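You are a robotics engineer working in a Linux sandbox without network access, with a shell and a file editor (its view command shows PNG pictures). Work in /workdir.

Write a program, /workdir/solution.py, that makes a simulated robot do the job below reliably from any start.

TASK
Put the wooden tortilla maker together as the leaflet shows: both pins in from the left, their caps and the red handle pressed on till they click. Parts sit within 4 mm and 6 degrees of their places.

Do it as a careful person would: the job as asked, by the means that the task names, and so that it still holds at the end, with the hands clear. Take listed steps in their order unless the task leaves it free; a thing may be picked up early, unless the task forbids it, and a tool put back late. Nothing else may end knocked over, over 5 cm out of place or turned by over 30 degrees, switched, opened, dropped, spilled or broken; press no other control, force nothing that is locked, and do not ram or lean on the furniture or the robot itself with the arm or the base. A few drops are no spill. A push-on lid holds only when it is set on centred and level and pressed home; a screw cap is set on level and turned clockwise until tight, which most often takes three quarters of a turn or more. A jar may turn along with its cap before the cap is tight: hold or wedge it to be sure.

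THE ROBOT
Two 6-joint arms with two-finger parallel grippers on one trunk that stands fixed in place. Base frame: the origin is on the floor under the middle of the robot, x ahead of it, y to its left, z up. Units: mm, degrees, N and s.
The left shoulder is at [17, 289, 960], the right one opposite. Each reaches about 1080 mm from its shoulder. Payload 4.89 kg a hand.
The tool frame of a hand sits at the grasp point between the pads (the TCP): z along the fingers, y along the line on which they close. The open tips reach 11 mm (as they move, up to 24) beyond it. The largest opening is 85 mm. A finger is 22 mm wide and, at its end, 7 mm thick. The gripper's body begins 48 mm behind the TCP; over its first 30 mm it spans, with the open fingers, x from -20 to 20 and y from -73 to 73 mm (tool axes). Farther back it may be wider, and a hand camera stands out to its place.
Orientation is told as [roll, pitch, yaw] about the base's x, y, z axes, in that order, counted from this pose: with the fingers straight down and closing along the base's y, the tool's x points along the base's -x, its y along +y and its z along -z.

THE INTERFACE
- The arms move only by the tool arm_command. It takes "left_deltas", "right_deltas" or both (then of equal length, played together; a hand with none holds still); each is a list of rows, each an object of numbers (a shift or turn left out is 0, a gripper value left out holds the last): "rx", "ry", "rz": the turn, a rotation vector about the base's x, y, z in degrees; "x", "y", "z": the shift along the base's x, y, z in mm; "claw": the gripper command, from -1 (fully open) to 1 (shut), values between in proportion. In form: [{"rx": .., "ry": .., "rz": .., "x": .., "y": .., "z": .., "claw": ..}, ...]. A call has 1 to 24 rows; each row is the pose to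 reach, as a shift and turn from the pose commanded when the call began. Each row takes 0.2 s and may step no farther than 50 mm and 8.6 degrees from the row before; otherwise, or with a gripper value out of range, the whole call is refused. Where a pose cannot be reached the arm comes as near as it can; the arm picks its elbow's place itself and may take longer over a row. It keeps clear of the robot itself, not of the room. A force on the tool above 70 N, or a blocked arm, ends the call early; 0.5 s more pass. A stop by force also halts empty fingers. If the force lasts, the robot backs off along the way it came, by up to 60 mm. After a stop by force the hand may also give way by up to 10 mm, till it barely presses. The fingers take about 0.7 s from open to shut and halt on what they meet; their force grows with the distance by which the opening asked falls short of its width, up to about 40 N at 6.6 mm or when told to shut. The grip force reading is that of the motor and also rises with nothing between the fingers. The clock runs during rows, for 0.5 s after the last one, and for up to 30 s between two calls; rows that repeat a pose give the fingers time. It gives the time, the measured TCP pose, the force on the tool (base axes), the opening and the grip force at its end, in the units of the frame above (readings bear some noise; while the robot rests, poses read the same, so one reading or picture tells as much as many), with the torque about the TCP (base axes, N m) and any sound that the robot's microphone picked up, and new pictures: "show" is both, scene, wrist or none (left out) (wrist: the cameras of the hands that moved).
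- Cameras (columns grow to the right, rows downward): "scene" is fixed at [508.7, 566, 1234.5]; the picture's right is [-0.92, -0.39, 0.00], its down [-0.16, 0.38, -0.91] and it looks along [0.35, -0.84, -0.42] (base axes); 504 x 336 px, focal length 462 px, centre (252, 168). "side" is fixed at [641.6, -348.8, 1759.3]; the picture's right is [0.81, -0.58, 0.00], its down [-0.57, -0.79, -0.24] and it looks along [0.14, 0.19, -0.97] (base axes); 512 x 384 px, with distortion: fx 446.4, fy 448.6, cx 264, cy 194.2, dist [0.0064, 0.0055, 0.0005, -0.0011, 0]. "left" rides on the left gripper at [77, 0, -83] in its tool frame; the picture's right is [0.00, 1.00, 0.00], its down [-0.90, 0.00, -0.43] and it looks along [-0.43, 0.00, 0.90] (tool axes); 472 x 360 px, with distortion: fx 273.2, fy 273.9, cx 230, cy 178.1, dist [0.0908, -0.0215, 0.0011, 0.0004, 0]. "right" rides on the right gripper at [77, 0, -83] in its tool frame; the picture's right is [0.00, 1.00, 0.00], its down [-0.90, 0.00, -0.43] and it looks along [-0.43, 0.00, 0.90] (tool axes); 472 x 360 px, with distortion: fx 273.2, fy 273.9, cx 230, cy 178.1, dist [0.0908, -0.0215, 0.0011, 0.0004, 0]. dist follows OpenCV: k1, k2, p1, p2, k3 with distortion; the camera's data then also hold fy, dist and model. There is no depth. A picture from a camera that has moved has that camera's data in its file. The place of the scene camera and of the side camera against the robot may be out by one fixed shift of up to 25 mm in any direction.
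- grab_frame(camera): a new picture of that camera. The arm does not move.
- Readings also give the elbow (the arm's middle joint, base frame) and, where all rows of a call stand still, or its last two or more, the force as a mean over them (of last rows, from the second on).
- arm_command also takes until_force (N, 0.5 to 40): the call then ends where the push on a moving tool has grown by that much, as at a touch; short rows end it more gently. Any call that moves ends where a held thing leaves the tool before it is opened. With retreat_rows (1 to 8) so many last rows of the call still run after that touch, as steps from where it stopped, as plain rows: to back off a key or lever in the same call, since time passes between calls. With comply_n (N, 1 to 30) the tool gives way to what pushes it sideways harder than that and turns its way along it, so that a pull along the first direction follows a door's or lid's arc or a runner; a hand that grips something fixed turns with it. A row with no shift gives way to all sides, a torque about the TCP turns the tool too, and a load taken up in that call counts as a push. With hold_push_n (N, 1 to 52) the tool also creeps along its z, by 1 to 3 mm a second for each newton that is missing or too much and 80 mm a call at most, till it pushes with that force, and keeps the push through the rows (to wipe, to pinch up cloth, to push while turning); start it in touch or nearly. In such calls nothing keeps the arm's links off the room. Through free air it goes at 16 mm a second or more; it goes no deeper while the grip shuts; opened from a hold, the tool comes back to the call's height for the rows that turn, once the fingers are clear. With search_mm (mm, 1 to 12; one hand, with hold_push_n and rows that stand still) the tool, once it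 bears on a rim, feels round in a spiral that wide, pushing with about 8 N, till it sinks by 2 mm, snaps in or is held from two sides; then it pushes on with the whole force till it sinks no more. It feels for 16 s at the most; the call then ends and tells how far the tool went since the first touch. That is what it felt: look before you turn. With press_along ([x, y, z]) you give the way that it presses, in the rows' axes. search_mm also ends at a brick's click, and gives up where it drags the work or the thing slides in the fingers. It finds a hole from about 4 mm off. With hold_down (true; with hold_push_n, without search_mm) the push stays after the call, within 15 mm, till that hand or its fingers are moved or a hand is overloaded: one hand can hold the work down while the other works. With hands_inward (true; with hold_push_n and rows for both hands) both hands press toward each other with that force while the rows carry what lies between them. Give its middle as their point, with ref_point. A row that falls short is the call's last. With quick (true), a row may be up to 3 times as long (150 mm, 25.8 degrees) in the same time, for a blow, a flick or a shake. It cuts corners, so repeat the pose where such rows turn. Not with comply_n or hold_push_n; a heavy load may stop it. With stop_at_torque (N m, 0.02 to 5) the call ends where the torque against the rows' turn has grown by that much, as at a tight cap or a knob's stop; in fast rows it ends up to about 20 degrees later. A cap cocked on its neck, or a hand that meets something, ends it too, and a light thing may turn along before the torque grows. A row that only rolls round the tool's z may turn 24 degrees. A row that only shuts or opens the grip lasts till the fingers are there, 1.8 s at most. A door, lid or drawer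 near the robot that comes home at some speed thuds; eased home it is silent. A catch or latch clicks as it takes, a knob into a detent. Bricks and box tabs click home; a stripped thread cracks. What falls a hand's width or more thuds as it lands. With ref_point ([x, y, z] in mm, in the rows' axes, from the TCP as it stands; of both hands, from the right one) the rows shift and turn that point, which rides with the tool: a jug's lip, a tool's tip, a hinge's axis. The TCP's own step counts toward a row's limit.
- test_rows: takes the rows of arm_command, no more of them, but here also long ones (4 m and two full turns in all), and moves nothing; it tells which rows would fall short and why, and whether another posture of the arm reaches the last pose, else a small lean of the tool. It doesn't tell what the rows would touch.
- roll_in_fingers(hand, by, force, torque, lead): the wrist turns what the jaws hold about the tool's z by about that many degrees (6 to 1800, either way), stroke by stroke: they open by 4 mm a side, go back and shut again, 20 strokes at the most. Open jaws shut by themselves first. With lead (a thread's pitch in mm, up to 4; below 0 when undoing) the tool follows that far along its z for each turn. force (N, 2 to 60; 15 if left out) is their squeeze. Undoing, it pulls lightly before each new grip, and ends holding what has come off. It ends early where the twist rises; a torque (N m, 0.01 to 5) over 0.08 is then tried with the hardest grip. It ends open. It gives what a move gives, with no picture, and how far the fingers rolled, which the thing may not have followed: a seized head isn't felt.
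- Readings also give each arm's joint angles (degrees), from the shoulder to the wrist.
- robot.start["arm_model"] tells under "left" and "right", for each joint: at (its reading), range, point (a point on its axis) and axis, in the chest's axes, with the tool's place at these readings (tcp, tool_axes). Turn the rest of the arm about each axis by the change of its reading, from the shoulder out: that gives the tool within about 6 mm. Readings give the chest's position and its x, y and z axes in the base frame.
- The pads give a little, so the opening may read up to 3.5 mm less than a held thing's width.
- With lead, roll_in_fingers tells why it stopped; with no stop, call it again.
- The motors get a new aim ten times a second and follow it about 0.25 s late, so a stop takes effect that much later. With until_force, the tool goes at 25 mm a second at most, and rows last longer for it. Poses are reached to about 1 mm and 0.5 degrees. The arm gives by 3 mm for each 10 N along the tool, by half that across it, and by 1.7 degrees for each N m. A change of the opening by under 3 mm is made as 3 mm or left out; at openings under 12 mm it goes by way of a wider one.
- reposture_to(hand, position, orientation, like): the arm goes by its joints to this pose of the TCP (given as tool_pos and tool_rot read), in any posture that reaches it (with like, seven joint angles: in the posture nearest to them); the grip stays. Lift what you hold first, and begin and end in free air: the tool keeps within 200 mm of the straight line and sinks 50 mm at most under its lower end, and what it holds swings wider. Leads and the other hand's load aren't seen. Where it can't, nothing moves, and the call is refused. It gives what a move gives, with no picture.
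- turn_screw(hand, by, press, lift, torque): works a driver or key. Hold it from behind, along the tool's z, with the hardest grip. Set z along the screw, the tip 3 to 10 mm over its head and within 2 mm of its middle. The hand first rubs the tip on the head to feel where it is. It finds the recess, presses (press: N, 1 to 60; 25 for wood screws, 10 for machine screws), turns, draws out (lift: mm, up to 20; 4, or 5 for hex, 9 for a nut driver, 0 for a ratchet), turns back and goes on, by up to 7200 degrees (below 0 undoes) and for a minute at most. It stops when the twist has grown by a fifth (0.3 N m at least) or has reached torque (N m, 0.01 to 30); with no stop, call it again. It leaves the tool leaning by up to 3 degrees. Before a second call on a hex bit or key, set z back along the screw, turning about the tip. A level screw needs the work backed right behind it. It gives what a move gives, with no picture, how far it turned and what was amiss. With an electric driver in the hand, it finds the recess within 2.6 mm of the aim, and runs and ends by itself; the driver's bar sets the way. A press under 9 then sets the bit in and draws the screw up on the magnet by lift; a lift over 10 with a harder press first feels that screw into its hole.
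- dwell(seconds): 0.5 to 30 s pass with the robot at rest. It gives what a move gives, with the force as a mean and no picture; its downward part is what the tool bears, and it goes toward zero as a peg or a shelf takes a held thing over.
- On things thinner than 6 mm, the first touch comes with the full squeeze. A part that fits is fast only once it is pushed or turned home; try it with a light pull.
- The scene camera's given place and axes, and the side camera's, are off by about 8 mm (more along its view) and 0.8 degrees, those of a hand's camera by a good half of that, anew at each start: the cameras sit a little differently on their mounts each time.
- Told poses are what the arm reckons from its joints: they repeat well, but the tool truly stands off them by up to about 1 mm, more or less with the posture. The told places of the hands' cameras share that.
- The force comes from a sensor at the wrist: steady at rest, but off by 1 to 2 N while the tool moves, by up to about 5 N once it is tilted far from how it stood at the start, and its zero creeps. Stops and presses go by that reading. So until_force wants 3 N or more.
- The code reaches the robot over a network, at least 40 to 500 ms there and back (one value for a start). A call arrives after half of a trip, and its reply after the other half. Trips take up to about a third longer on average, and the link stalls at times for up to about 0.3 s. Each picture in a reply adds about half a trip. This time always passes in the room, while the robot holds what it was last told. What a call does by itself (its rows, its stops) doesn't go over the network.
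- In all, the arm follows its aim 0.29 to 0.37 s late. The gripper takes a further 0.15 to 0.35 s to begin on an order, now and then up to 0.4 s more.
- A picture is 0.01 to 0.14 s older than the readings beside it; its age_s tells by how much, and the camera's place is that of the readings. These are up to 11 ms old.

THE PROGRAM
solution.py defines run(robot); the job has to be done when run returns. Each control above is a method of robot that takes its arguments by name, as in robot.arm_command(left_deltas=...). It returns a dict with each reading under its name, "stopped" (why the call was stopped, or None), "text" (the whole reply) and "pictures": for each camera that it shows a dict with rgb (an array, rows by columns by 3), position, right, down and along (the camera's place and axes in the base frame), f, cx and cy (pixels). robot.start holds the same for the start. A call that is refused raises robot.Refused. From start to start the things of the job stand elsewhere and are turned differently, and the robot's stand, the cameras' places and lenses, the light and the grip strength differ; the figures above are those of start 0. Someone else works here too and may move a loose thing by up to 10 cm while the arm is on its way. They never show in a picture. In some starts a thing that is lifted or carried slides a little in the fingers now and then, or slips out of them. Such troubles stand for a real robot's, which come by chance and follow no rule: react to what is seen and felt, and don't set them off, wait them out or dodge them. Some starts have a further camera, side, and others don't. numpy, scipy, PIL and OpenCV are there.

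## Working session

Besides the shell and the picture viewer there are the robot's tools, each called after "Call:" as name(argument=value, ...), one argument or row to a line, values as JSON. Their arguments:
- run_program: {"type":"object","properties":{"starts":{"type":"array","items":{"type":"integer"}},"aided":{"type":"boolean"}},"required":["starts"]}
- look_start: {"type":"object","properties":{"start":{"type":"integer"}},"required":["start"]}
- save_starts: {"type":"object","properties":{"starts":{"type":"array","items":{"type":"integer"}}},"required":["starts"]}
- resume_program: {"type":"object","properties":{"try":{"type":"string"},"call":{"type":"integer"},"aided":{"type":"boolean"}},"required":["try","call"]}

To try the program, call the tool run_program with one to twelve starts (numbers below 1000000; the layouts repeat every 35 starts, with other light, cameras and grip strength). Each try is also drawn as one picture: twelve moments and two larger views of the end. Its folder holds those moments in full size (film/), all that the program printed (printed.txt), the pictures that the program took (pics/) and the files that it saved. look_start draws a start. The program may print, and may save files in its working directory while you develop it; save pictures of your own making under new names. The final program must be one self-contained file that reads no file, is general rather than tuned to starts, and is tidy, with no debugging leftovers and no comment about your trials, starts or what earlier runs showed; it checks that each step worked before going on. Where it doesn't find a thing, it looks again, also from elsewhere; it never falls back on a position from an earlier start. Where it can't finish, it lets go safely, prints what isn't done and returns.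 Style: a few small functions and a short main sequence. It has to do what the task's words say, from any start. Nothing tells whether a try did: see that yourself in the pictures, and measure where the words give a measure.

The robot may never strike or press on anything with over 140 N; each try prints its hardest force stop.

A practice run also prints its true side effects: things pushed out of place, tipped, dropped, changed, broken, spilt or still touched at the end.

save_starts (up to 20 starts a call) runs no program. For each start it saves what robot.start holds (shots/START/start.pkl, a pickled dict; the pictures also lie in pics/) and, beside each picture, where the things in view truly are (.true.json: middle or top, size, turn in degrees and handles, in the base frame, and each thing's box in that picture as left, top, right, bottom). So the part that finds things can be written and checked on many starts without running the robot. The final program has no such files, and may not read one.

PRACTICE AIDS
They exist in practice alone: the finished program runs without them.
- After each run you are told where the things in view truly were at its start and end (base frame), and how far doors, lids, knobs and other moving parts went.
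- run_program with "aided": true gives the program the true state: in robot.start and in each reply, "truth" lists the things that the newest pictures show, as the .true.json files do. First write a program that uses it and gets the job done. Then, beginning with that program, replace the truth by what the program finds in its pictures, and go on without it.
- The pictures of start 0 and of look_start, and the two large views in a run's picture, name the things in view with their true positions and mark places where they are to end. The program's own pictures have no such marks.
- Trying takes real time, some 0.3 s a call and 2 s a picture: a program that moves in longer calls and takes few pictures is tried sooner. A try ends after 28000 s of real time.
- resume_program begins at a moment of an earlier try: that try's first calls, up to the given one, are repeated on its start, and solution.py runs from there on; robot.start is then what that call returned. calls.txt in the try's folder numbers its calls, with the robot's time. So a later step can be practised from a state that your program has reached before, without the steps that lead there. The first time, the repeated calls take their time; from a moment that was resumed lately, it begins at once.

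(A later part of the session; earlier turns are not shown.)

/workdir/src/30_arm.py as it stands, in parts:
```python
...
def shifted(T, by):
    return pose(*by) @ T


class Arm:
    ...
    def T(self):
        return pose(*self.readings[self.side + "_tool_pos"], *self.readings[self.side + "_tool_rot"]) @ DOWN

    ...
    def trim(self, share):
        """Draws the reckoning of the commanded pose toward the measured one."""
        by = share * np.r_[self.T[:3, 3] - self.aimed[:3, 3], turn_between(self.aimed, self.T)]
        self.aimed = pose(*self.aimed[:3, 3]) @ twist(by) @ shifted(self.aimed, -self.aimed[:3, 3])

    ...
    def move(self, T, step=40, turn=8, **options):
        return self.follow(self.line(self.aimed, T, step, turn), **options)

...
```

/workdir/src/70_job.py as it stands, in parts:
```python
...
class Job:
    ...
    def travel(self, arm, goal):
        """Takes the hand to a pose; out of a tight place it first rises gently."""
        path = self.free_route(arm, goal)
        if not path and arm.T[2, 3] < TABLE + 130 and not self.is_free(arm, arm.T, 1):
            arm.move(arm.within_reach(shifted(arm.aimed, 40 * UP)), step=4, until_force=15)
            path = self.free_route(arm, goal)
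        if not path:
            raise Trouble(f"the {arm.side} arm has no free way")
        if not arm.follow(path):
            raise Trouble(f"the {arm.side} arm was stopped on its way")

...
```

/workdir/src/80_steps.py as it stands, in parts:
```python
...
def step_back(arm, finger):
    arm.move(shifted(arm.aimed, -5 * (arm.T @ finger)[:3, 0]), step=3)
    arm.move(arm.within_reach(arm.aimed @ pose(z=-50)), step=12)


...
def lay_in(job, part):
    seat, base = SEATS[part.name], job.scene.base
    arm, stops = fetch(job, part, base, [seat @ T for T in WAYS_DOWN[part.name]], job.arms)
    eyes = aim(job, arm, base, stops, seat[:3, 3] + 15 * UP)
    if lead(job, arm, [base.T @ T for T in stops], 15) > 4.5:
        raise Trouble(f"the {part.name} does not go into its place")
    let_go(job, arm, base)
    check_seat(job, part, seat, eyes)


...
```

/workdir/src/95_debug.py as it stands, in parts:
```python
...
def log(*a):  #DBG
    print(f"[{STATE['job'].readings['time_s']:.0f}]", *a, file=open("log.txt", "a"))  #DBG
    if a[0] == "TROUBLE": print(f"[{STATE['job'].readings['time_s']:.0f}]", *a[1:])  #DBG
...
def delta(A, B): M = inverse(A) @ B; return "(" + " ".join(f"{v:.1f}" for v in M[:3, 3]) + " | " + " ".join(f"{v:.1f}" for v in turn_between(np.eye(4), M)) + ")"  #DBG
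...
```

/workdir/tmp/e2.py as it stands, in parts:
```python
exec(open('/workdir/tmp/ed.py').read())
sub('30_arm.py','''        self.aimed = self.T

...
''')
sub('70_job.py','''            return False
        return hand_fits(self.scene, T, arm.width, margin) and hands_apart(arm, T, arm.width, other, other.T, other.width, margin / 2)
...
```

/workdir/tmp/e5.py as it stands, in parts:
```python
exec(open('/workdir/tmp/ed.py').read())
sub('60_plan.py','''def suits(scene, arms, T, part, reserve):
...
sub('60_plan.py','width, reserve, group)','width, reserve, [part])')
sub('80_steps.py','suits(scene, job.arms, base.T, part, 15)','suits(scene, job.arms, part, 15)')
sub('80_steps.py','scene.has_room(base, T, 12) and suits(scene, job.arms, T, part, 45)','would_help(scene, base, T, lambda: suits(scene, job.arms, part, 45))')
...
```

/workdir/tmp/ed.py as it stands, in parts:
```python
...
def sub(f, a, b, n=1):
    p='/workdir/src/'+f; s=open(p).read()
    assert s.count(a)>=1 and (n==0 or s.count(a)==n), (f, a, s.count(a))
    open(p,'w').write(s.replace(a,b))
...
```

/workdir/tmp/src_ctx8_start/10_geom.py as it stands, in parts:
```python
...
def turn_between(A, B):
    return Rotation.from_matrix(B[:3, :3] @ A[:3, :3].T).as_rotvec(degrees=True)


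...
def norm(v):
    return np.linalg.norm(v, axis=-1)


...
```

Call:
run_program(
  starts=[71,76,78,79,80,81,82,83,84,88,90,87],
  aided=true,
)

```text
start 71: the program ran to its end; ended at 778 s after 301 calls; force stops 0; side effects: none; picture: runs/034_start71/film.png
truly, at the start (base frame, mm): bottom board middle [935.0, -229.0, 788.0], turned -86.0 degrees; top board middle [936.0, -1.0, 757.0], turned -173.0 degrees; pressure block middle [751.0, -33.0, 751.0], turned -12.0 degrees; wooden lever middle [908.0, -352.0, 752.0], turned -92.0 degrees; long pin middle [718.0, -200.0, 747.0], turned 103.0 degrees; short pin middle [936.0, -474.0, 747.0], turned 122.0 degrees; pin cap middle [689.0, -322.0, 749.0], turned -175.0 degrees; pin cap middle [853.0, -477.0, 749.0], turned -163.0 degrees; lever handle middle [746.0, -418.0, 754.0], turned -174.0 degrees; red tape gun middle [866.0, 214.0, 769.0], turned 10.0 degrees
truly, at the end (base frame, mm): bottom board middle [831.0, -141.0, 788.0], turned -89.0 degrees; top board middle [813.0, -142.0, 782.0], turned -89.0 degrees; pressure block middle [810.0, -142.0, 795.0], turned -89.0 degrees; wooden lever middle [826.0, -142.0, 819.0], turned -89.0 degrees; long pin middle [731.0, -142.0, 777.0], turned 1.0 degrees; short pin middle [925.0, -139.0, 819.0], turned 0.0 degrees; pin cap middle [926.0, -181.0, 819.0], turned -178.0 degrees; pin cap middle [732.0, -232.0, 777.0], turned 1.0 degrees; lever handle middle [708.0, -143.0, 819.0], turned -88.0 degrees; brown carton right bottom flap middle [746.0, 405.0, 744.0], turned to -0.0 degrees (shut 90.0, open 0.0); brown carton back bottom flap middle [742.0, 442.0, 751.0], turned to 0.0 degrees (shut 90.0, open 0.0); brown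 carton right wall middle [832.0, 404.0, 744.0], turned to 2.0 degrees (shut 90.0, open 0.0); brown carton back wall middle [832.0, 442.0, 751.0], turned to 178.0 degrees (shut 90.0, open 0.0)
truly, parts that move: brown carton right bottom flap turns from 90 (shut) to 0 (open) degrees: -0 at the start, -0 to -0 on the way, -0 at the end; brown carton back bottom flap turns from 90 (shut) to 0 (open) degrees: 0 at the start, 0 to 0 on the way, 0 at the end; brown carton right wall turns from 90 (shut) to 0 (open) degrees: 2 at the start, 2 to 2 on the way, 2 at the end; brown carton back wall turns from 90 (shut) to 0 (open) degrees: 178 at the start, 178 to 178 on the way, 178 at the end; brown carton right top flap turns from 90 (shut) to 0 (open) degrees: -0 at the start, -0 to -0 on the way, -0 at the end; brown carton back top flap turns from 90 (shut) to 0 (open) degrees: 0 at the start, 0 to 0 on the way, 0 at the end
The tortilla maker is put together.

start 76: the program ran to its end; ended at 723 s after 303 calls; force stops 0; side effects: none; picture: runs/034_start76/film.png
truly, at the start (base frame, mm): bottom board middle [893.0, -232.0, 788.0], turned -82.0 degrees; top board middle [964.0, -6.0, 757.0], turned -83.0 degrees; pressure block middle [813.0, -20.0, 751.0], turned 83.0 degrees; wooden lever middle [921.0, -363.0, 752.0], turned -92.0 degrees; long pin middle [733.0, -207.0, 747.0], turned 84.0 degrees; short pin middle [964.0, -488.0, 747.0], turned 79.0 degrees; pin cap middle [795.0, -408.0, 749.0], turned 171.0 degrees; pin cap middle [894.0, -408.0, 749.0], turned -176.0 degrees; lever handle middle [839.0, -522.0, 754.0], turned 146.0 degrees
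truly, at the end (base frame, mm): bottom board middle [832.0, -144.0, 788.0], turned -90.0 degrees; top board middle [814.0, -144.0, 782.0], turned -90.0 degrees; pressure block middle [812.0, -144.0, 795.0], turned -90.0 degrees; wooden lever middle [827.0, -144.0, 819.0], turned -90.0 degrees; long pin middle [732.0, -143.0, 777.0], turned 0.0 degrees; short pin middle [927.0, -144.0, 819.0], turned -1.0 degrees; pin cap middle [731.0, -233.0, 777.0], turned 0.0 degrees; pin cap middle [926.0, -186.0, 819.0], turned -179.0 degrees; lever handle middle [710.0, -143.0, 819.0], turned -89.0 degrees
truly, parts that move: brown carton right bottom flap turns from 90 (shut) to 0 (open) degrees: -0 at the start, -0 to -0 on the way, -0 at the end; brown carton back bottom flap turns from 90 (shut) to 0 (open) degrees: 0 at the start, 0 to 0 on the way, 0 at the end; brown carton right wall turns from 90 (shut) to 0 (open) degrees: 2 at the start, 2 to 2 on the way, 2 at the end; brown carton back wall turns from 90 (shut) to 0 (open) degrees: 178 at the start, 178 to 178 on the way, 178 at the end; brown carton right top flap turns from 90 (shut) to 0 (open) degrees: -0 at the start, -0 to -0 on the way, -0 at the end
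The tortilla maker is put together.

start 78: the program ran to its end; ended at 755 s after 320 calls; force stops 0; side effects: none; picture: runs/034_start78/film.png
truly, at the start (base frame, mm): bottom board middle [849.0, -210.0, 788.0], turned -103.0 degrees; top board middle [831.0, 13.0, 757.0], turned -98.0 degrees; pressure block middle [652.0, 63.0, 751.0], turned 82.0 degrees; wooden lever middle [875.0, -362.0, 752.0], turned -101.0 degrees; long pin middle [657.0, -139.0, 747.0], turned 77.0 degrees; short pin middle [906.0, -488.0, 747.0], turned 101.0 degrees; pin cap middle [677.0, -344.0, 749.0], turned -175.0 degrees; pin cap middle [745.0, -470.0, 749.0], turned 180.0 degrees; lever handle middle [700.0, -411.0, 754.0], turned -149.0 degrees; red tape gun middle [816.0, 214.0, 769.0], turned 10.0 degrees
truly, at the end (base frame, mm): bottom board middle [801.0, -202.0, 788.0], turned -93.0 degrees; top board middle [783.0, -201.0, 782.0], turned -93.0 degrees; pressure block middle [780.0, -201.0, 795.0], turned 87.0 degrees; wooden lever middle [795.0, -202.0, 819.0], turned -93.0 degrees; long pin middle [700.0, -195.0, 777.0], turned -3.0 degrees; short pin middle [895.0, -206.0, 819.0], turned -3.0 degrees; pin cap middle [696.0, -285.0, 777.0], turned -2.0 degrees; pin cap middle [893.0, -248.0, 819.0], turned 178.0 degrees; lever handle middle [678.0, -196.0, 819.0], turned -52.0 degrees; brown carton right bottom flap middle [696.0, 405.0, 744.0], turned to -0.0 degrees (shut 90.0, open 0.0); brown carton back bottom flap middle [692.0, 443.0, 751.0], turned to 0.0 degrees (shut 90.0, open 0.0); brown carton right wall middle [782.0, 405.0, 744.0], turned to 2.0 degrees (shut 90.0, open 0.0); brown carton back wall middle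 [782.0, 443.0, 751.0], turned to 178.0 degrees (shut 90.0, open 0.0); red tape gun middle [816.0, 214.0, 769.0], turned 10.0 degrees
truly, parts that move: brown carton right bottom flap turns from 90 (shut) to 0 (open) degrees: -0 at the start, -0 to -0 on the way, -0 at the end; brown carton back bottom flap turns from 90 (shut) to 0 (open) degrees: 0 at the start, 0 to 0 on the way, 0 at the end; brown carton right wall turns from 90 (shut) to 0 (open) degrees: 2 at the start, 2 to 2 on the way, 2 at the end; brown carton back wall turns from 90 (shut) to 0 (open) degrees: 178 at the start, 178 to 178 on the way, 178 at the end; brown carton front bottom flap turns from 90 (shut) to 0 (open) degrees: 0 at the start, 0 to 0 on the way, 0 at the end; brown carton right top flap turns from 90 (shut) to 0 (open) degrees: -0 at the start, -0 to -0 on the way, -0 at the end; brown carton back top flap turns from 90 (shut) to 0 (open) degrees: 0 at the start, 0 to 0 on the way, 0 at the end
[293] the right arm was stopped on its way 120
The tortilla maker is put together.

start 79: the program ran to its end; ended at 795 s after 325 calls; force stops 0; side effects: none; picture: runs/034_start79/film.png
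truly, at the start (base frame, mm): bottom board middle [907.0, -283.0, 788.0], turned -90.0 degrees; top board middle [900.0, -71.0, 757.0], turned -89.0 degrees; pressure block middle [688.0, -100.0, 751.0], turned 14.0 degrees; wooden lever middle [910.0, -434.0, 752.0], turned -88.0 degrees; long pin middle [766.0, -320.0, 747.0], turned 91.0 degrees; short pin middle [903.0, -528.0, 747.0], turned 86.0 degrees; pin cap middle [684.0, -335.0, 749.0], turned 166.0 degrees; pin cap middle [859.0, -564.0, 749.0], turned 148.0 degrees; lever handle middle [748.0, -530.0, 754.0], turned 147.0 degrees; red tape gun middle [816.0, 114.0, 769.0], turned 10.0 degrees; brown carton right bottom flap middle [696.0, 305.0, 744.0], turned to -0.0 degrees (shut 90.0, open 0.0)
truly, at the end (base frame, mm): bottom board middle [806.0, -208.0, 788.0], turned -91.0 degrees; top board middle [787.0, -208.0, 782.0], turned -91.0 degrees; pressure block middle [785.0, -208.0, 795.0], turned -91.0 degrees; wooden lever middle [800.0, -208.0, 819.0], turned -91.0 degrees; long pin middle [705.0, -206.0, 777.0], turned -1.0 degrees; short pin middle [900.0, -207.0, 819.0], turned -1.0 degrees; pin cap middle [704.0, -296.0, 777.0], turned -1.0 degrees; pin cap middle [899.0, -250.0, 819.0], turned 179.0 degrees; lever handle middle [683.0, -206.0, 819.0], turned -81.0 degrees; brown carton back bottom flap middle [692.0, 343.0, 751.0], turned to 0.0 degrees (shut 90.0, open 0.0); brown carton right bottom flap middle [696.0, 305.0, 744.0], turned to -0.0 degrees (shut 90.0, open 0.0); brown carton back wall middle [782.0, 343.0, 751.0], turned to 178.0 degrees (shut 90.0, open 0.0); brown carton right wall middle [782.0, 305.0, 744.0], turned to 2.0 degrees (shut 90.0, open 0.0); brown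 carton back top flap middle [872.0, 343.0, 751.0], turned to 0.0 degrees (shut 90.0, open 0.0); brown carton right top flap middle [868.0, 305.0, 744.0], turned to -0.0 degrees (shut 90.0, open 0.0)
truly, parts that move: brown carton right bottom flap turns from 90 (shut) to 0 (open) degrees: -0 at the start, -0 to -0 on the way, -0 at the end; brown carton back bottom flap turns from 90 (shut) to 0 (open) degrees: 0 at the start, 0 to 0 on the way, 0 at the end; brown carton back wall turns from 90 (shut) to 0 (open) degrees: 178 at the start, 178 to 178 on the way, 178 at the end; brown carton right wall turns from 90 (shut) to 0 (open) degrees: 2 at the start, 2 to 2 on the way, 2 at the end; brown carton back top flap turns from 90 (shut) to 0 (open) degrees: 0 at the start, 0 to 0 on the way, 0 at the end; brown carton right top flap turns from 90 (shut) to 0 (open) degrees: -0 at the start, -0 to -0 on the way, -0 at the end; brown carton front bottom flap turns from 90 (shut) to 0 (open) degrees: 0 at the start, 0 to 0 on the way, 0 at the end; brown carton left bottom flap turns from 90 (shut) to 0 (open) degrees: 0 at the start, 0 to 0 on the way, 0 at the end
[546] the right arm was stopped on its way 218
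The tortilla maker is put together.

start 80: the program ran to its end; ended at 1089 s after 389 calls; force stops 0; side effects: none; picture: runs/034_start80/film.png
truly, at the start (base frame, mm): bottom board middle [913.0, -291.0, 788.0], turned -88.0 degrees; top board middle [972.0, -57.0, 757.0], turned -24.0 degrees; pressure block middle [735.0, -17.0, 751.0], turned -173.0 degrees; wooden lever middle [938.0, -415.0, 752.0], turned -88.0 degrees; long pin middle [682.0, -301.0, 747.0], turned 92.0 degrees; short pin middle [988.0, -540.0, 747.0], turned 66.0 degrees; pin cap middle [738.0, -439.0, 749.0], turned 160.0 degrees; pin cap middle [881.0, -492.0, 749.0], turned -168.0 degrees; lever handle middle [760.0, -526.0, 754.0], turned -160.0 degrees
truly, at the end (base frame, mm): bottom board middle [831.0, -142.0, 788.0], turned -90.0 degrees; top board middle [813.0, -142.0, 782.0], turned -90.0 degrees; pressure block middle [811.0, -143.0, 795.0], turned 90.0 degrees; wooden lever middle [826.0, -142.0, 819.0], turned -90.0 degrees; long pin middle [731.0, -142.0, 777.0], turned -180.0 degrees; short pin middle [926.0, -141.0, 819.0], turned 0.0 degrees; pin cap middle [731.0, -232.0, 777.0], turned 0.0 degrees; pin cap middle [926.0, -183.0, 819.0], turned -180.0 degrees; lever handle middle [709.0, -143.0, 819.0], turned -83.0 degrees; brown carton back bottom flap middle [742.0, 393.0, 751.0], turned to 0.0 degrees (shut 90.0, open 0.0); brown carton right bottom flap middle [746.0, 355.0, 744.0], turned to -0.0 degrees (shut 90.0, open 0.0); brown carton back wall middle [832.0, 393.0, 751.0], turned to 178.0 degrees (shut 90.0, open 0.0); brown carton right wall middle [832.0, 355.0, 744.0], turned to 2.0 degrees (shut 90.0, open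 0.0); brown carton front bottom flap middle [742.0, 547.0, 742.0], turned to 0.0 degrees (shut 90.0, open 0.0); brown carton left bottom flap middle [746.0, 585.0, 748.0], turned to 0.0 degrees (shut 90.0, open 0.0)
truly, parts that move: brown carton back bottom flap turns from 90 (shut) to 0 (open) degrees: 0 at the start, 0 to 0 on the way, 0 at the end; brown carton right bottom flap turns from 90 (shut) to 0 (open) degrees: -0 at the start, -0 to -0 on the way, -0 at the end; brown carton back wall turns from 90 (shut) to 0 (open) degrees: 178 at the start, 178 to 178 on the way, 178 at the end; brown carton right wall turns from 90 (shut) to 0 (open) degrees: 2 at the start, 2 to 2 on the way, 2 at the end; brown carton front bottom flap turns from 90 (shut) to 0 (open) degrees: 0 at the start, 0 to 0 on the way, 0 at the end; brown carton left bottom flap turns from 90 (shut) to 0 (open) degrees: 0 at the start, 0 to 0 on the way, 0 at the end; brown carton right top flap turns from 90 (shut) to 0 (open) degrees: -0 at the start, -0 to -0 on the way, -0 at the end; brown carton back top flap turns from 90 (shut) to 0 (open) degrees: 0 at the start, 0 to 0 on the way, 0 at the end
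[77] the left arm was stopped on its way 25
[155] the left arm was stopped on its way 52
[602] the lever does not go into its place 209
The tortilla maker is put together.

start 81: the program ran to its end; ended at 691 s after 289 calls; force stops 0; side effects: none; picture: runs/034_start81/film.png
truly, at the start (base frame, mm): bottom board middle [842.0, -268.0, 788.0], turned -100.0 degrees; top board middle [892.0, -63.0, 757.0], turned -83.0 degrees; pressure block middle [751.0, -81.0, 751.0], turned -85.0 degrees; wooden lever middle [849.0, -416.0, 752.0], turned -97.0 degrees; long pin middle [668.0, -239.0, 747.0], turned 79.0 degrees; short pin middle [874.0, -538.0, 747.0], turned 104.0 degrees; pin cap middle [688.0, -395.0, 749.0], turned 161.0 degrees; pin cap middle [791.0, -538.0, 749.0], turned 163.0 degrees; lever handle middle [662.0, -467.0, 754.0], turned -153.0 degrees; red tape gun middle [816.0, 164.0, 769.0], turned 10.0 degrees; brown carton right bottom flap middle [696.0, 355.0, 744.0], turned to -0.0 degrees (shut 90.0, open 0.0)
truly, at the end (base frame, mm): bottom board middle [786.0, -222.0, 788.0], turned -92.0 degrees; top board middle [768.0, -222.0, 782.0], turned -92.0 degrees; pressure block middle [766.0, -221.0, 795.0], turned -92.0 degrees; wooden lever middle [781.0, -222.0, 819.0], turned -93.0 degrees; long pin middle [686.0, -217.0, 777.0], turned -2.0 degrees; short pin middle [881.0, -225.0, 819.0], turned -3.0 degrees; pin cap middle [682.0, -307.0, 777.0], turned -2.0 degrees; pin cap middle [879.0, -267.0, 819.0], turned 178.0 degrees; lever handle middle [664.0, -217.0, 819.0], turned -92.0 degrees; brown carton back bottom flap middle [692.0, 393.0, 751.0], turned to 0.0 degrees (shut 90.0, open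 0.0); brown carton right bottom flap middle [696.0, 355.0, 744.0], turned to -0.0 degrees (shut 90.0, open 0.0); brown carton back wall middle [782.0, 393.0, 751.0], turned to 178.0 degrees (shut 90.0, open 0.0); brown carton right wall middle [782.0, 355.0, 744.0], turned to 2.0 degrees (shut 90.0, open 0.0); red tape gun middle [816.0, 164.0, 769.0], turned 10.0 degrees; brown carton right top flap middle [868.0, 355.0, 744.0], turned to -0.0 degrees (shut 90.0, open 0.0)
truly, parts that move: brown carton right bottom flap turns from 90 (shut) to 0 (open) degrees: -0 at the start, -0 to -0 on the way, -0 at the end; brown carton back bottom flap turns from 90 (shut) to 0 (open) degrees: 0 at the start, 0 to 0 on the way, 0 at the end; brown carton back wall turns from 90 (shut) to 0 (open) degrees: 178 at the start, 178 to 178 on the way, 178 at the end; brown carton right wall turns from 90 (shut) to 0 (open) degrees: 2 at the start, 2 to 2 on the way, 2 at the end; brown carton right top flap turns from 90 (shut) to 0 (open) degrees: -0 at the start, -0 to -0 on the way, -0 at the end; brown carton front bottom flap turns from 90 (shut) to 0 (open) degrees: 0 at the start, 0 to 0 on the way, 0 at the end; brown carton left bottom flap turns from 90 (shut) to 0 (open) degrees: 0 at the start, 0 to 0 on the way, 0 at the end; brown carton back top flap turns from 90 (shut) to 0 (open) degrees: 0 at the start, 0 to 0 on the way, 0 at the end
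The tortilla maker is put together.

start 82: the program ran to its end; ended at 809 s after 305 calls; force stops 0; side effects: none; picture: runs/034_start82/film.png
truly, at the start (base frame, mm): bottom board middle [913.0, -228.0, 788.0], turned -81.0 degrees; top board middle [989.0, -11.0, 757.0], turned -86.0 degrees; pressure block middle [738.0, 29.0, 751.0], turned -126.0 degrees; wooden lever middle [907.0, -368.0, 752.0], turned -91.0 degrees; long pin middle [745.0, -189.0, 747.0], turned 92.0 degrees; short pin middle [962.0, -488.0, 747.0], turned 67.0 degrees; pin cap middle [798.0, -409.0, 749.0], turned 154.0 degrees; pin cap middle [854.0, -410.0, 749.0], turned -159.0 degrees; lever handle middle [725.0, -407.0, 754.0], turned -147.0 degrees
truly, at the end (base frame, mm): bottom board middle [828.0, -142.0, 788.0], turned -89.0 degrees; top board middle [810.0, -143.0, 782.0], turned -89.0 degrees; pressure block middle [808.0, -143.0, 795.0], turned 91.0 degrees; wooden lever middle [823.0, -143.0, 819.0], turned -89.0 degrees; long pin middle [728.0, -143.0, 777.0], turned 1.0 degrees; short pin middle [923.0, -140.0, 819.0], turned 0.0 degrees; pin cap middle [923.0, -182.0, 819.0], turned -179.0 degrees; pin cap middle [729.0, -233.0, 777.0], turned 1.0 degrees; lever handle middle [706.0, -145.0, 819.0], turned -66.0 degrees; brown carton right bottom flap middle [746.0, 405.0, 744.0], turned to -0.0 degrees (shut 90.0, open 0.0); brown carton back bottom flap middle [742.0, 443.0, 751.0], turned to 0.0 degrees (shut 90.0, open 0.0); brown carton right wall middle [832.0, 405.0, 744.0], turned to 2.0 degrees (shut 90.0, open 0.0); brown carton back wall middle [832.0, 443.0, 751.0], turned to 178.0 degrees (shut 90.0, open 0.0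)
truly, parts that move: brown carton right bottom flap turns from 90 (shut) to 0 (open) degrees: -0 at the start, -0 to -0 on the way, -0 at the end; brown carton back bottom flap turns from 90 (shut) to 0 (open) degrees: 0 at the start, 0 to 0 on the way, 0 at the end; brown carton right wall turns from 90 (shut) to 0 (open) degrees: 2 at the start, 2 to 2 on the way, 2 at the end; brown carton back wall turns from 90 (shut) to 0 (open) degrees: 178 at the start, 178 to 178 on the way, 178 at the end; brown carton right top flap turns from 90 (shut) to 0 (open) degrees: -0 at the start, -0 to -0 on the way, -0 at the end; brown carton back top flap turns from 90 (shut) to 0 (open) degrees: 0 at the start, 0 to 0 on the way, 0 at the end
The tortilla maker is put together.

start 83: the program ran to its end; ended at 706 s after 290 calls; force stops 0; side effects: none; picture: runs/034_start83/film.png
truly, at the start (base frame, mm): bottom board middle [890.0, -240.0, 788.0], turned -90.0 degrees; top board middle [903.0, -16.0, 757.0], turned 173.0 degrees; pressure block middle [749.0, 24.0, 751.0], turned -94.0 degrees; wooden lever middle [823.0, -369.0, 752.0], turned -83.0 degrees; long pin middle [709.0, -155.0, 747.0], turned 76.0 degrees; short pin middle [929.0, -466.0, 747.0], turned 109.0 degrees; pin cap middle [682.0, -409.0, 749.0], turned 155.0 degrees; pin cap middle [742.0, -436.0, 749.0], turned 173.0 degrees; lever handle middle [744.0, -504.0, 754.0], turned 156.0 degrees; red tape gun middle [816.0, 214.0, 769.0], turned 10.0 degrees
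truly, at the end (base frame, mm): bottom board middle [802.0, -203.0, 788.0], turned -89.0 degrees; top board middle [784.0, -204.0, 782.0], turned -89.0 degrees; pressure block middle [781.0, -205.0, 795.0], turned 91.0 degrees; wooden lever middle [796.0, -204.0, 819.0], turned -89.0 degrees; long pin middle [701.0, -204.0, 777.0], turned 1.0 degrees; short pin middle [896.0, -201.0, 819.0], turned 1.0 degrees; pin cap middle [897.0, -243.0, 819.0], turned -178.0 degrees; pin cap middle [702.0, -294.0, 777.0], turned 1.0 degrees; lever handle middle [679.0, -206.0, 819.0], turned -82.0 degrees; brown carton right bottom flap middle [696.0, 405.0, 744.0], turned to -0.0 degrees (shut 90.0, open 0.0); brown carton back bottom flap middle [692.0, 443.0, 751.0], turned to 0.0 degrees (shut 90.0, open 0.0); brown carton right wall middle [782.0, 405.0, 744.0], turned to 2.0 degrees (shut 90.0, open 0.0); brown carton back wall middle [782.0, 443.0, 751.0], turned to 178.0 degrees (shut 90.0, open 0.0); red tape gun middle [816.0, 214.0, 769.0], turned 10.0 degrees
truly, parts that move: brown carton right bottom flap turns from 90 (shut) to 0 (open) degrees: -0 at the start, -0 to -0 on the way, -0 at the end; brown carton back bottom flap turns from 90 (shut) to 0 (open) degrees: 0 at the start, 0 to 0 on the way, 0 at the end; brown carton right wall turns from 90 (shut) to 0 (open) degrees: 2 at the start, 2 to 2 on the way, 2 at the end; brown carton back wall turns from 90 (shut) to 0 (open) degrees: 178 at the start, 178 to 178 on the way, 178 at the end; brown carton right top flap turns from 90 (shut) to 0 (open) degrees: -0 at the start, -0 to -0 on the way, -0 at the end; brown carton back top flap turns from 90 (shut) to 0 (open) degrees: 0 at the start, 0 to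 0 on the way, 0 at the end
The tortilla maker is put together.

start 84: the program ran to its end; ended at 785 s after 313 calls; force stops 0; side effects: none; picture: runs/034_start84/film.png
truly, at the start (base frame, mm): bottom board middle [876.0, -245.0, 788.0], turned -90.0 degrees; top board middle [959.0, -20.0, 757.0], turned -109.0 degrees; pressure block middle [722.0, -35.0, 751.0], turned 143.0 degrees; wooden lever middle [882.0, -376.0, 752.0], turned -90.0 degrees; long pin middle [705.0, -190.0, 747.0], turned 89.0 degrees; short pin middle [1037.0, -469.0, 747.0], turned 89.0 degrees; pin cap middle [682.0, -315.0, 749.0], turned 155.0 degrees; pin cap middle [780.0, -458.0, 749.0], turned 154.0 degrees; lever handle middle [716.0, -437.0, 754.0], turned 162.0 degrees
truly, at the end (base frame, mm): bottom board middle [831.0, -147.0, 788.0], turned -90.0 degrees; top board middle [813.0, -146.0, 782.0], turned -90.0 degrees; pressure block middle [811.0, -146.0, 795.0], turned 90.0 degrees; wooden lever middle [826.0, -146.0, 819.0], turned -90.0 degrees; long pin middle [731.0, -146.0, 777.0], turned -180.0 degrees; short pin middle [925.0, -146.0, 819.0], turned 0.0 degrees; pin cap middle [731.0, -236.0, 777.0], turned -180.0 degrees; pin cap middle [925.0, -188.0, 819.0], turned -180.0 degrees; lever handle middle [708.0, -146.0, 819.0], turned -81.0 degrees; brown carton right bottom flap middle [746.0, 405.0, 744.0], turned to -0.0 degrees (shut 90.0, open 0.0); brown carton back bottom flap middle [742.0, 442.0, 751.0], turned to 0.0 degrees (shut 90.0, open 0.0); brown carton right wall middle [832.0, 404.0, 744.0], turned to 2.0 degrees (shut 90.0, open 0.0); brown carton back wall middle [832.0, 442.0, 751.0], turned to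 178.0 degrees (shut 90.0, open 0.0)
truly, parts that move: brown carton right bottom flap turns from 90 (shut) to 0 (open) degrees: -0 at the start, -0 to -0 on the way, -0 at the end; brown carton back bottom flap turns from 90 (shut) to 0 (open) degrees: 0 at the start, 0 to 0 on the way, 0 at the end; brown carton right wall turns from 90 (shut) to 0 (open) degrees: 2 at the start, 2 to 2 on the way, 2 at the end; brown carton back wall turns from 90 (shut) to 0 (open) degrees: 178 at the start, 178 to 178 on the way, 178 at the end; brown carton right top flap turns from 90 (shut) to 0 (open) degrees: -0 at the start, -0 to -0 on the way, -0 at the end; brown carton back top flap turns from 90 (shut) to 0 (open) degrees: 0 at the start, 0 to 0 on the way, 0 at the end
[541] the right arm was stopped on its way 208
The tortilla maker is put together.

start 88: the program ran to its end; ended at 723 s after 300 calls; force stops 0; side effects: none; picture: runs/034_start88/film.png
truly, at the start (base frame, mm): bottom board middle [896.0, -239.0, 788.0], turned -96.0 degrees; top board middle [969.0, -33.0, 757.0], turned 1.0 degrees; pressure block middle [725.0, 56.0, 751.0], turned 94.0 degrees; wooden lever middle [897.0, -360.0, 752.0], turned -90.0 degrees; long pin middle [716.0, -157.0, 747.0], turned 78.0 degrees; short pin middle [907.0, -444.0, 747.0], turned 94.0 degrees; pin cap middle [712.0, -313.0, 749.0], turned -176.0 degrees; pin cap middle [965.0, -456.0, 749.0], turned -161.0 degrees; lever handle middle [739.0, -480.0, 754.0], turned 172.0 degrees
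truly, at the end (base frame, mm): bottom board middle [829.0, -139.0, 788.0], turned -91.0 degrees; top board middle [811.0, -140.0, 782.0], turned -91.0 degrees; pressure block middle [809.0, -140.0, 795.0], turned 89.0 degrees; wooden lever middle [824.0, -140.0, 819.0], turned -91.0 degrees; long pin middle [729.0, -137.0, 777.0], turned 179.0 degrees; short pin middle [923.0, -140.0, 819.0], turned -1.0 degrees; pin cap middle [727.0, -227.0, 777.0], turned 179.0 degrees; pin cap middle [923.0, -182.0, 819.0], turned -1.0 degrees; lever handle middle [707.0, -138.0, 819.0], turned -84.0 degrees; brown carton right bottom flap middle [746.0, 405.0, 744.0], turned to -0.0 degrees (shut 90.0, open 0.0); brown carton back bottom flap middle [742.0, 443.0, 751.0], turned to 0.0 degrees (shut 90.0, open 0.0); brown carton right wall middle [832.0, 405.0, 744.0], turned to 2.0 degrees (shut 90.0, open 0.0); brown carton back wall middle [832.0, 443.0, 751.0], turned to 178.0 degrees (shut 90.0, open 0.0)
truly, parts that move: brown carton right bottom flap turns from 90 (shut) to 0 (open) degrees: -0 at the start, -0 to -0 on the way, -0 at the end; brown carton back bottom flap turns from 90 (shut) to 0 (open) degrees: 0 at the start, 0 to 0 on the way, 0 at the end; brown carton right wall turns from 90 (shut) to 0 (open) degrees: 2 at the start, 2 to 2 on the way, 2 at the end; brown carton back wall turns from 90 (shut) to 0 (open) degrees: 178 at the start, 178 to 178 on the way, 178 at the end; brown carton right top flap turns from 90 (shut) to 0 (open) degrees: -0 at the start, -0 to -0 on the way, -0 at the end; brown carton back top flap turns from 90 (shut) to 0 (open) degrees: 0 at the start, 0 to 0 on the way, 0 at the end
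The tortilla maker is put together.

start 90: the program ran to its end; ended at 657 s after 289 calls; force stops 0; side effects: none; picture: runs/034_start90/film.png
truly, at the start (base frame, mm): bottom board middle [829.0, -221.0, 788.0], turned -82.0 degrees; top board middle [841.0, 0.0, 757.0], turned 110.0 degrees; pressure block middle [654.0, 61.0, 751.0], turned -91.0 degrees; wooden lever middle [842.0, -378.0, 752.0], turned -88.0 degrees; long pin middle [656.0, -208.0, 747.0], turned 92.0 degrees; short pin middle [916.0, -470.0, 747.0], turned 120.0 degrees; pin cap middle [662.0, -387.0, 749.0], turned 178.0 degrees; pin cap middle [702.0, -390.0, 749.0], turned -159.0 degrees; lever handle middle [708.0, -453.0, 754.0], turned -170.0 degrees; red tape gun middle [816.0, 214.0, 769.0], turned 10.0 degrees
truly, at the end (base frame, mm): bottom board middle [833.0, -225.0, 788.0], turned -81.0 degrees; top board middle [815.0, -227.0, 782.0], turned -81.0 degrees; pressure block middle [813.0, -228.0, 795.0], turned -81.0 degrees; wooden lever middle [828.0, -225.0, 819.0], turned -82.0 degrees; long pin middle [734.0, -239.0, 777.0], turned 9.0 degrees; short pin middle [926.0, -209.0, 819.0], turned 9.0 degrees; pin cap middle [933.0, -250.0, 819.0], turned -171.0 degrees; pin cap middle [747.0, -328.0, 777.0], turned 9.0 degrees; lever handle middle [712.0, -241.0, 819.0], turned 91.0 degrees; brown carton back bottom flap middle [692.0, 443.0, 751.0], turned to 0.0 degrees (shut 90.0, open 0.0); brown carton right wall middle [782.0, 405.0, 744.0], turned to 2.0 degrees (shut 90.0, open 0.0); brown carton back wall middle [782.0, 443.0, 751.0], turned to 178.0 degrees (shut 90.0, open 0.0); red tape gun middle [816.0, 214.0, 769.0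], turned 10.0 degrees
truly, parts that move: brown carton right bottom flap turns from 90 (shut) to 0 (open) degrees: -0 at the start, -0 to -0 on the way, -0 at the end; brown carton back bottom flap turns from 90 (shut) to 0 (open) degrees: 0 at the start, 0 to 0 on the way, 0 at the end; brown carton right wall turns from 90 (shut) to 0 (open) degrees: 2 at the start, 2 to 2 on the way, 2 at the end; brown carton back wall turns from 90 (shut) to 0 (open) degrees: 178 at the start, 178 to 178 on the way, 178 at the end; brown carton right top flap turns from 90 (shut) to 0 (open) degrees: -0 at the start, -0 to -0 on the way, -0 at the end; brown carton back top flap turns from 90 (shut) to 0 (open) degrees: 0 at the start, 0 to 0 on the way, 0 at the end
The tortilla maker is put together.

start 87: the program ran to its end; ended at 778 s after 297 calls; force stops 0; side effects: none; picture: runs/034_start87/film.png
truly, at the start (base frame, mm): bottom board middle [941.0, -215.0, 788.0], turned -82.0 degrees; top board middle [921.0, 3.0, 757.0], turned -101.0 degrees; pressure block middle [724.0, 54.0, 751.0], turned -21.0 degrees; wooden lever middle [915.0, -377.0, 752.0], turned -92.0 degrees; long pin middle [780.0, -149.0, 747.0], turned 87.0 degrees; short pin middle [917.0, -463.0, 747.0], turned 86.0 degrees; pin cap middle [697.0, -232.0, 749.0], turned -178.0 degrees; pin cap middle [982.0, -472.0, 749.0], turned 134.0 degrees; lever handle middle [820.0, -507.0, 754.0], turned -158.0 degrees
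truly, at the end (base frame, mm): bottom board middle [850.0, -125.0, 788.0], turned -91.0 degrees; top board middle [832.0, -125.0, 782.0], turned -91.0 degrees; pressure block middle [829.0, -125.0, 795.0], turned -91.0 degrees; wooden lever middle [845.0, -125.0, 819.0], turned -91.0 degrees; long pin middle [750.0, -123.0, 777.0], turned 179.0 degrees; short pin middle [944.0, -125.0, 819.0], turned -1.0 degrees; pin cap middle [748.0, -213.0, 777.0], turned 179.0 degrees; pin cap middle [944.0, -167.0, 819.0], turned 180.0 degrees; lever handle middle [727.0, -123.0, 819.0], turned -82.0 degrees; brown carton right bottom flap middle [746.0, 405.0, 744.0], turned to -0.0 degrees (shut 90.0, open 0.0); brown carton back bottom flap middle [742.0, 443.0, 751.0], turned to 0.0 degrees (shut 90.0, open 0.0); brown carton right wall middle [832.0, 405.0, 744.0], turned to 2.0 degrees (shut 90.0, open 0.0); brown carton back wall middle [832.0, 443.0, 751.0], turned to 178.0 degrees (shut 90.0, open 0.0)
truly, parts that move: brown carton right bottom flap turns from 90 (shut) to 0 (open) degrees: -0 at the start, -0 to -0 on the way, -0 at the end; brown carton back bottom flap turns from 90 (shut) to 0 (open) degrees: 0 at the start, 0 to 0 on the way, 0 at the end; brown carton right wall turns from 90 (shut) to 0 (open) degrees: 2 at the start, 2 to 2 on the way, 2 at the end; brown carton back wall turns from 90 (shut) to 0 (open) degrees: 178 at the start, 178 to 178 on the way, 178 at the end; brown carton right top flap turns from 90 (shut) to 0 (open) degrees: -0 at the start, -0 to -0 on the way, -0 at the end; brown carton back top flap turns from 90 (shut) to 0 (open) degrees: 0 at the start, 0 to 0 on the way, 0 at the end
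The tortilla maker is put together.
```

```bash
cd /workdir; cp -r src tmp/src_run034; for n in 78 79 80 84; do echo == $n; grep -B5 TROUBLE runs/034_start$n/log.txt | cut -c1-190; done; grep -h "leant\|blocked" runs/034*/log.txt | head
```

```text
== 78
[272] CHECKPOINT 4 111
[272] plan block right (0.0 0.0 27.5 | 0.0 0.0 90.0) 50 [0. 0. 0.] [0. 0. 0.]
[285] hover block 0.83 (0.2 0.3 0.0 | 0.0 0.0 0.2)
[291] gripped 27.9 [-0.24  0.4   0.76] 30.7 (0.1 -0.2 0.4 | -0.1 0.1 0.2)
[293]   ! right ['heard: thud', 'stopped in row 11 (right hand): the held thing left the tool; the commanded pose is now the measured one']
[293] TROUBLE the right arm was stopped on its way 120
== 79
[526] out 29.2 [ 0.6 -0.2  0. ] [ 0.  -2.3 -2. ]
[530]   ! left ['stopped in row 15 (left hand): UF']
[530] out 0.6 [ 0.7  2.1 -0.7] [-0.2 -1.3 -1.5]
[536] CHECKPOINT 8 216
[540] vantage right 0.0 20 0 0
[546] TROUBLE the right arm was stopped on its way 218
== 80
[42] CHECKPOINT 1 18
[42] plan top board left (125.0 10.8 46.8 | -23.5 -23.5 -87.8) 38 [0. 0. 0.] [0. 0. 0.]
[67] hover top board 0.74 (0.6 0.6 0.0 | 0.0 0.0 0.0)
[75] gripped 18.0 [ 0.05  0.49 -0.05] 41.8 (0.6 0.0 0.4 | 0.0 -0.2 0.1)
[77]   ! left ['stopped in row 4 (left hand): the held thing left the tool; the commanded pose is now the measured one']
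[77] TROUBLE the left arm was stopped on its way 25
--
[125] found short pin 0.33 (array([1002., -512.]), -115)
[125] plan top board left (125.0 10.8 46.8 | -23.5 -23.5 -87.8) 38 [0. 0. 0.] [0. 0. 0.]
[145] hover top board 0.75 (0.4 0.8 0.0 | 0.0 0.0 -0.1)
[153] gripped 18.0 [-0.42  1.   -0.18] 42.2 (-0.2 0.7 -0.3 | 0.2 0.1 0.0)
[155]   ! left ['stopped in row 6 (left hand): the held thing left the tool; the commanded pose is now the measured one']
[155] TROUBLE the left arm was stopped on its way 52
--
[585]   base (0.4 -0.4 0.0 | 0.0 0.0 -0.0) [0.62 0.7 ]
[585]   locate lever 0.66 (-0.0 -0.2 0.1 | -0.2 -0.1 -0.0) 0.63 (0.5 0.2 2.2 | 0.2 -1.8 0.3)
[585] aim (0.2 0.3 -0.0 | -0.0 -0.1 -0.1)
[587] lead (0.2 0.3 -0.0 | -0.0 -0.1 -0.1) [ 0.2  0.7 -0.6] 24.0
[602] lead (-0.5 0.2 4.5 | 0.1 0.0 0.2) [-2.8  0.6  6.4] 24.0
[602] TROUBLE the lever does not go into its place 209
== 84
[523] out 29.7 [-0.1 -0.4 -0.4] [ 0.4 -3.3 -0.2]
[528]   ! left ['stopped in row 15 (left hand): UF']
[528] out -0.5 [0.  2.8 0.1] [ 0.1 -0.6 -0.4]
[533] CHECKPOINT 8 206
[538] vantage right 7.5 20 0 0
[541] TROUBLE the right arm was stopped on its way 208
```

```bash
cd /workdir && grep -A12 "lever does not go" runs/034_start80/log.txt | cut -c1-170; grep "plan lever\|CHECK " runs/034_start80/log.txt | cut -c1-150; grep -h -B4 "CHECK lever" runs/034*/log.txt runs/030*/log.txt | grep "lead" | cut -c1-100; sed -n 213,220p runs/034_start79/calls.txt; cat > solution.py <<'EOF'
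def run(robot):
    print(robot.start["text"][:1200].replace("\n"," ; "))
EOF
```

```text
[602] TROUBLE the lever does not go into its place 209
[602] CHECKPOINT t209 209
[604] vantage left 15.0 40 35 90
[607] vantage left -15.0 30 0 90
[612] seek (0.1 -0.0 0.0 | 0.0 0.0 -0.0)
[625]   ! right ['stopped in row 11 (right hand): UF']
[625] lead (0.8 -0.5 6.3 | -0.1 -0.3 -0.1) [0.3 0.7 1.6] 24.0
[669] found bottom board 0.53 (array([ 831., -143.]), 1)
[669] found lever 0.62 (array([1038., -412.]), 2)
[669]   ways lever:0.93/0.77 tipped lever:0.88/0.74
[669] found handle 0.66 (array([ 759., -527.]), 111)
[669] found cap 0.59 (array([ 881., -493.]), 115)
[669]   ways cap:0.77/0.63 tipped cap:0.56/0.56
[268] CHECK top board 0.69 (0.0 -0.0 0.0 | 0.0 0.0 0.1)
[508] CHECK block 0.7 (-0.1 0.2 0.0 | 0.0 0.0 0.1)
[554] plan lever right (-78.0 0.0 17.3 | 0.0 -10.0 0.0) 46 [0. 0. 0.] [0. 0. 0.]
[669] plan lever right (-78.0 0.0 17.3 | 0.0 -10.0 0.0) 46 [0. 0. 0.] [0. 0. 0.]
[735] CHECK lever 0.74 (1.2 0.1 0.0 | 0.0 0.0 0.0)
[439] lead (-0.2 -0.1 0.5 | -0.2 -0.1 -0.1) [-0.3 -0.1 -0.9] 23.9
[452] lead (-0.9 0.1 1.2 | -0.1 0.6 -0.0) [-2.3 -0.2  4.3] 23.9
[405] lead (0.0 0.5 -0.3 | 0.1 0.2 0.3) [ 0.3  0.1 -0.8] 24.1
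[418] lead (-0.8 0.6 1.3 | 0.2 0.6 0.3) [-2.7  0.6  4. ] 24.1
[445] lead (-0.0 0.2 -0.0 | -0.3 -0.1 0.0) [-0.6 -0.2 -0.2] 24.0
[458] lead (-0.0 -0.0 0.6 | -0.2 -0.0 -0.1) [-1.1  0.3  0.5] 24.0
[414] lead (-0.3 0.0 -0.5 | -0.2 -0.1 0.2) [-0.1 -0.4 -1.2] 23.9
[427] lead (-0.1 0.4 -0.0 | 0.2 0.0 -0.1) [-2.6 -1.2  2.3] 23.9
[716] lead (0.2 0.3 -0.2 | -0.2 -0.1 0.1) [ 0.5  0.2 -0.7] 24.0
[730] lead (-0.2 -0.2 0.8 | 0.1 -0.2 0.1) [-1.8  2.   0.8] 24.0
[373] lead (-0.1 0.2 -0.6 | -0.2 0.2 0.0) [ 0.1  0.  -1.1] 24.0
[386] lead (0.2 -0.3 1.1 | 0.0 0.0 -0.2) [-0.9  0.4  1.6] 24.0
[455] lead (0.0 -0.1 0.2 | 0.1 -0.2 0.1) [ 0.8  0.5 -1.2] 24.2
[468] lead (-0.3 0.3 0.6 | 0.1 -0.1 -0.1) [-1.  -0.7  0.2] 24.2
[381] lead (-0.3 -0.0 -0.2 | 0.2 0.0 0.1) [-0.8 -0.1 -1.6] 24.0
[395] lead (-0.2 -0.2 0.5 | 0.1 -0.2 -0.2) [-2.3  0.7 -0.4] 24.0
[403] lead (-0.0 0.0 -0.5 | -0.3 0.1 0.2) [-0.1 -0.2 -0.9] 24.0
[417] lead (-0.1 -0.8 -0.2 | -0.1 0.1 -0.2) [-0.5 -2.  -0.8] 24.0
[431] lead (0.0 -0.1 0.5 | -0.2 -0.2 -0.0) [ 0.2 -0.8 -0.4] 24.0
[445] lead (-0.8 -0.4 0.7 | -0.1 0.3 -0.0) [-1.3 -0.9  3.3] 24.0
[411] lead (0.2 -0.0 0.1 | -0.2 -0.4 0.1) [ 0.1 -0.1  0.4] 24.0
[425] lead (-0.4 -0.1 1.0 | -0.0 -0.1 -0.2) [-1.   0.2  2.5] 24.0
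[355] lead (-0.0 -0.3 -0.5 | -0.1 0.3 -0.2) [ 0.1 -0.2 -1.2] 23.9
[368] lead (-0.0 -0.1 0.6 | -0.1 -0.1 0.1) [-0.4 -0.3 -1.1] 23.9
[549] lead (-0.5 -0.4 -0.3 | -0.2 -0.2 -0.1) [-0.5 -0.8 -1.7] 24.0
[563] lead (-1.0 0.3 1.8 | 0.1 0.3 0.2) [-2.3 -1.5  5.4] 24.0
[496] lead (0.0 0.1 -0.1 | 0.0 0.1 0.0) [ 0.2  0.4 -1. ] 24.0
[510] lead (-0.3 0.2 0.8 | -0.1 0.0 0.1) [-2.6  0.3  0.8] 24.0
[389] lead (0.2 -0.1 -0.8 | -0.1 -0.0 -0.0) [ 0.3 -0.5 -0.7] 24.0
[402] lead (-0.3 0.0 0.7 | 0.2 -0.1 0.2) [-0.4 -1.2  1.9] 24.0
[513] lead (-0.0 0.2 -0.0 | 0.2 -0.2 -0.1) [-0.1  0.3 -0.1] 24.0
[526] lead (-0.2 -0.8 0.9 | 0.3 -0.2 -0.3) [-1.7  0.8  1.5] 24.0
[375] lead (-0.4 -0.3 0.0 | 0.0 -0.1 -0.0) [-0.8  0.1  0. ] 23.9
[389] lead (-0.5 0.1 1.1 | -0.2 0.5 0.0) [-2.2 -0.5  4.7] 23.9
[473] lead (0.3 0.1 -0.1 | 0.2 -0.2 -0.3) [ 0.1  0.4 -0.1] 23.9
[486] lead (0.0 -0.2 1.2 | 0.2 -0.2 -0.2) [-1.7  1.1  1.3] 23.9
[383] lead (-0.2 0.3 0.2 | 0.3 0.0 -0.1) [ 0.  -0.5 -1.3] 24.0
[396] lead (-0.1 0.0 0.3 | 0.2 -0.3 -0.2) [-1.1 -1.1 -0.9] 24.0
[415] lead (-0.2 0.0 0.3 | -0.3 -0.2 0.1) [ 0.3  0.2 -0.1] 24.0
[428] lead (-0.3 -0.1 0.7 | 0.0 -0.1 0.0) [-0.4  0.2  1.2] 24.0
[551] lead (-0.6 0.3 0.4 | -0.2 -0.1 -0.1) [-1.3 -0.6 -1. ] 24.1
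[564] lead (-0.1 -0.2 0.7 | 0.2 -0.2 -0.3) [-2.3 -0.4  0.4] 24.1
213 531.2 s arm_command
214 532.9 s arm_command
215 534.0 s arm_command
216 535.7 s arm_command
217 540.5 s arm_command
218 546.1 s arm_command
219 547.6 s arm_command
220 551.3 s arm_command
```

Call:
resume_program(
  try="034_start84",
  call=208,
)

```text
start 84: the program ran to its end; ended at 541 s after 0 calls; force stops 0; side effects: none; picture: runs/035_start84/film.png
truly, at the start (base frame, mm): bottom board middle [876.0, -245.0, 788.0], turned -90.0 degrees; top board middle [959.0, -20.0, 757.0], turned -109.0 degrees; pressure block middle [722.0, -35.0, 751.0], turned 143.0 degrees; wooden lever middle [882.0, -376.0, 752.0], turned -90.0 degrees; long pin middle [705.0, -190.0, 747.0], turned 89.0 degrees; short pin middle [1037.0, -469.0, 747.0], turned 89.0 degrees; pin cap middle [682.0, -315.0, 749.0], turned 155.0 degrees; pin cap middle [780.0, -458.0, 749.0], turned 154.0 degrees; lever handle middle [716.0, -437.0, 754.0], turned 162.0 degrees
truly, at the end (base frame, mm): bottom board middle [831.0, -146.0, 788.0], turned -90.0 degrees; top board middle [814.0, -145.0, 782.0], turned -89.0 degrees; pressure block middle [812.0, -146.0, 795.0], turned 91.0 degrees; wooden lever middle [825.0, -146.0, 819.0], turned -90.0 degrees; long pin middle [731.0, -146.0, 777.0], turned -180.0 degrees; short pin middle [925.0, -145.0, 819.0], turned 0.0 degrees; pin cap middle [732.0, -236.0, 777.0], turned -180.0 degrees; pin cap middle [780.0, -458.0, 749.0], turned 154.0 degrees; lever handle middle [716.0, -437.0, 754.0], turned 162.0 degrees; brown carton right bottom flap middle [746.0, 405.0, 744.0], turned to -0.0 degrees (shut 90.0, open 0.0); brown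 carton back bottom flap middle [742.0, 442.0, 751.0], turned to 0.0 degrees (shut 90.0, open 0.0); brown carton right wall middle [832.0, 404.0, 744.0], turned to 2.0 degrees (shut 90.0, open 0.0); brown carton back wall middle [832.0, 442.0, 751.0], turned to 178.0 degrees (shut 90.0, open 0.0)
truly, parts that move: brown carton right bottom flap turns from 90 (shut) to 0 (open) degrees: -0 at the start, -0 to -0 on the way, -0 at the end; brown carton back bottom flap turns from 90 (shut) to 0 (open) degrees: 0 at the start, 0 to 0 on the way, 0 at the end; brown carton right wall turns from 90 (shut) to 0 (open) degrees: 2 at the start, 2 to 2 on the way, 2 at the end; brown carton back wall turns from 90 (shut) to 0 (open) degrees: 178 at the start, 178 to 178 on the way, 178 at the end; brown carton right top flap turns from 90 (shut) to 0 (open) degrees: -0 at the start, -0 to -0 on the way, -0 at the end; brown carton back top flap turns from 90 (shut) to 0 (open) degrees: 0 at the start, 0 to 0 on the way, 0 at the end
time_s: 541.0 ; left_tool_pos: [538.5, 328.9, 1049.7] ; left_tool_rot: [-0.4, -0.9, -0.3] ; left_force: [0.5, -0.3, -0.1] ; left_ft_torque: [0.05, 0.05, 0.0] ; left_gripper_width: 0.0 ; left_grip_force: 29.6 ; left_joint angles: [-5.5, -2.2, 0.0, 106.2, 104.8, 89.5, -5.7] ; left_elbow: [43.9, 410.9, 1384.9] ; right_tool_pos: [779.0, -482.2, 800.9] ; right_tool_rot: [-0.1, -19.5, 84.5] ; right_force: [-0.1, 0.2, -0.4] ; right_ft_torque: [0.03, 0.0, -0.02] ; right_gripper_width: 13.9 ; right_grip_force: 0.1 ; right_joint angles: [-22.0, 43.8, 0.0, 81.8, 119.9, 71.3, -107.4] ; right_elbow: [335.1, -524.0, 1267.1] ; right joints allow a turn about the tool's z of: [280.0, -60.0] ; chest position: [0.0, 0.1, 960.0] ; chest axes: [[1.0, -0.0002, 0.0],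 [0.0002, 1.0, -0.0001], [0.0, 0.0001, 1.0]]
```

```bash
cd /workdir && cat > tmp/e6.py <<'EOF'
exec(open('/workdir/tmp/ed.py').read())
sub('30_arm.py','''        """Draws the reckoning of the commanded pose toward the measured one."""
        by = share * np.r_[self.T[:3, 3] - self.aimed[:3, 3], turn_between(self.aimed, self.T)]
''','''        """Draws the reckoning of the commanded pose toward the measured one; all the way if a stop has put it far off."""
        by = np.r_[self.T[:3, 3] - self.aimed[:3, 3], turn_between(self.aimed, self.T)]
        by *= share if norm(by) < 2.5 else 1
''')
sub('70_job.py','''first rises gently."""
''','''first rises gently."""
        arm.trim(0)
''')
sub('80_steps.py','15) > 4.5:','15) > 6:')
sub('80_steps.py','''    arm.move(shifted(arm.aimed, -5 * (arm.T @ finger)[:3, 0]), step=3)
''','''    arm.move(shifted(arm.aimed, -5 * (arm.T @ finger)[:3, 0]), step=3)
    log("  back", arm.side, delta(arm.aimed, arm.T), arm.force)  #DBG
''')
EOF
python3 tmp/e6.py && ./build.sh
```

```text
1954 solution.py
```

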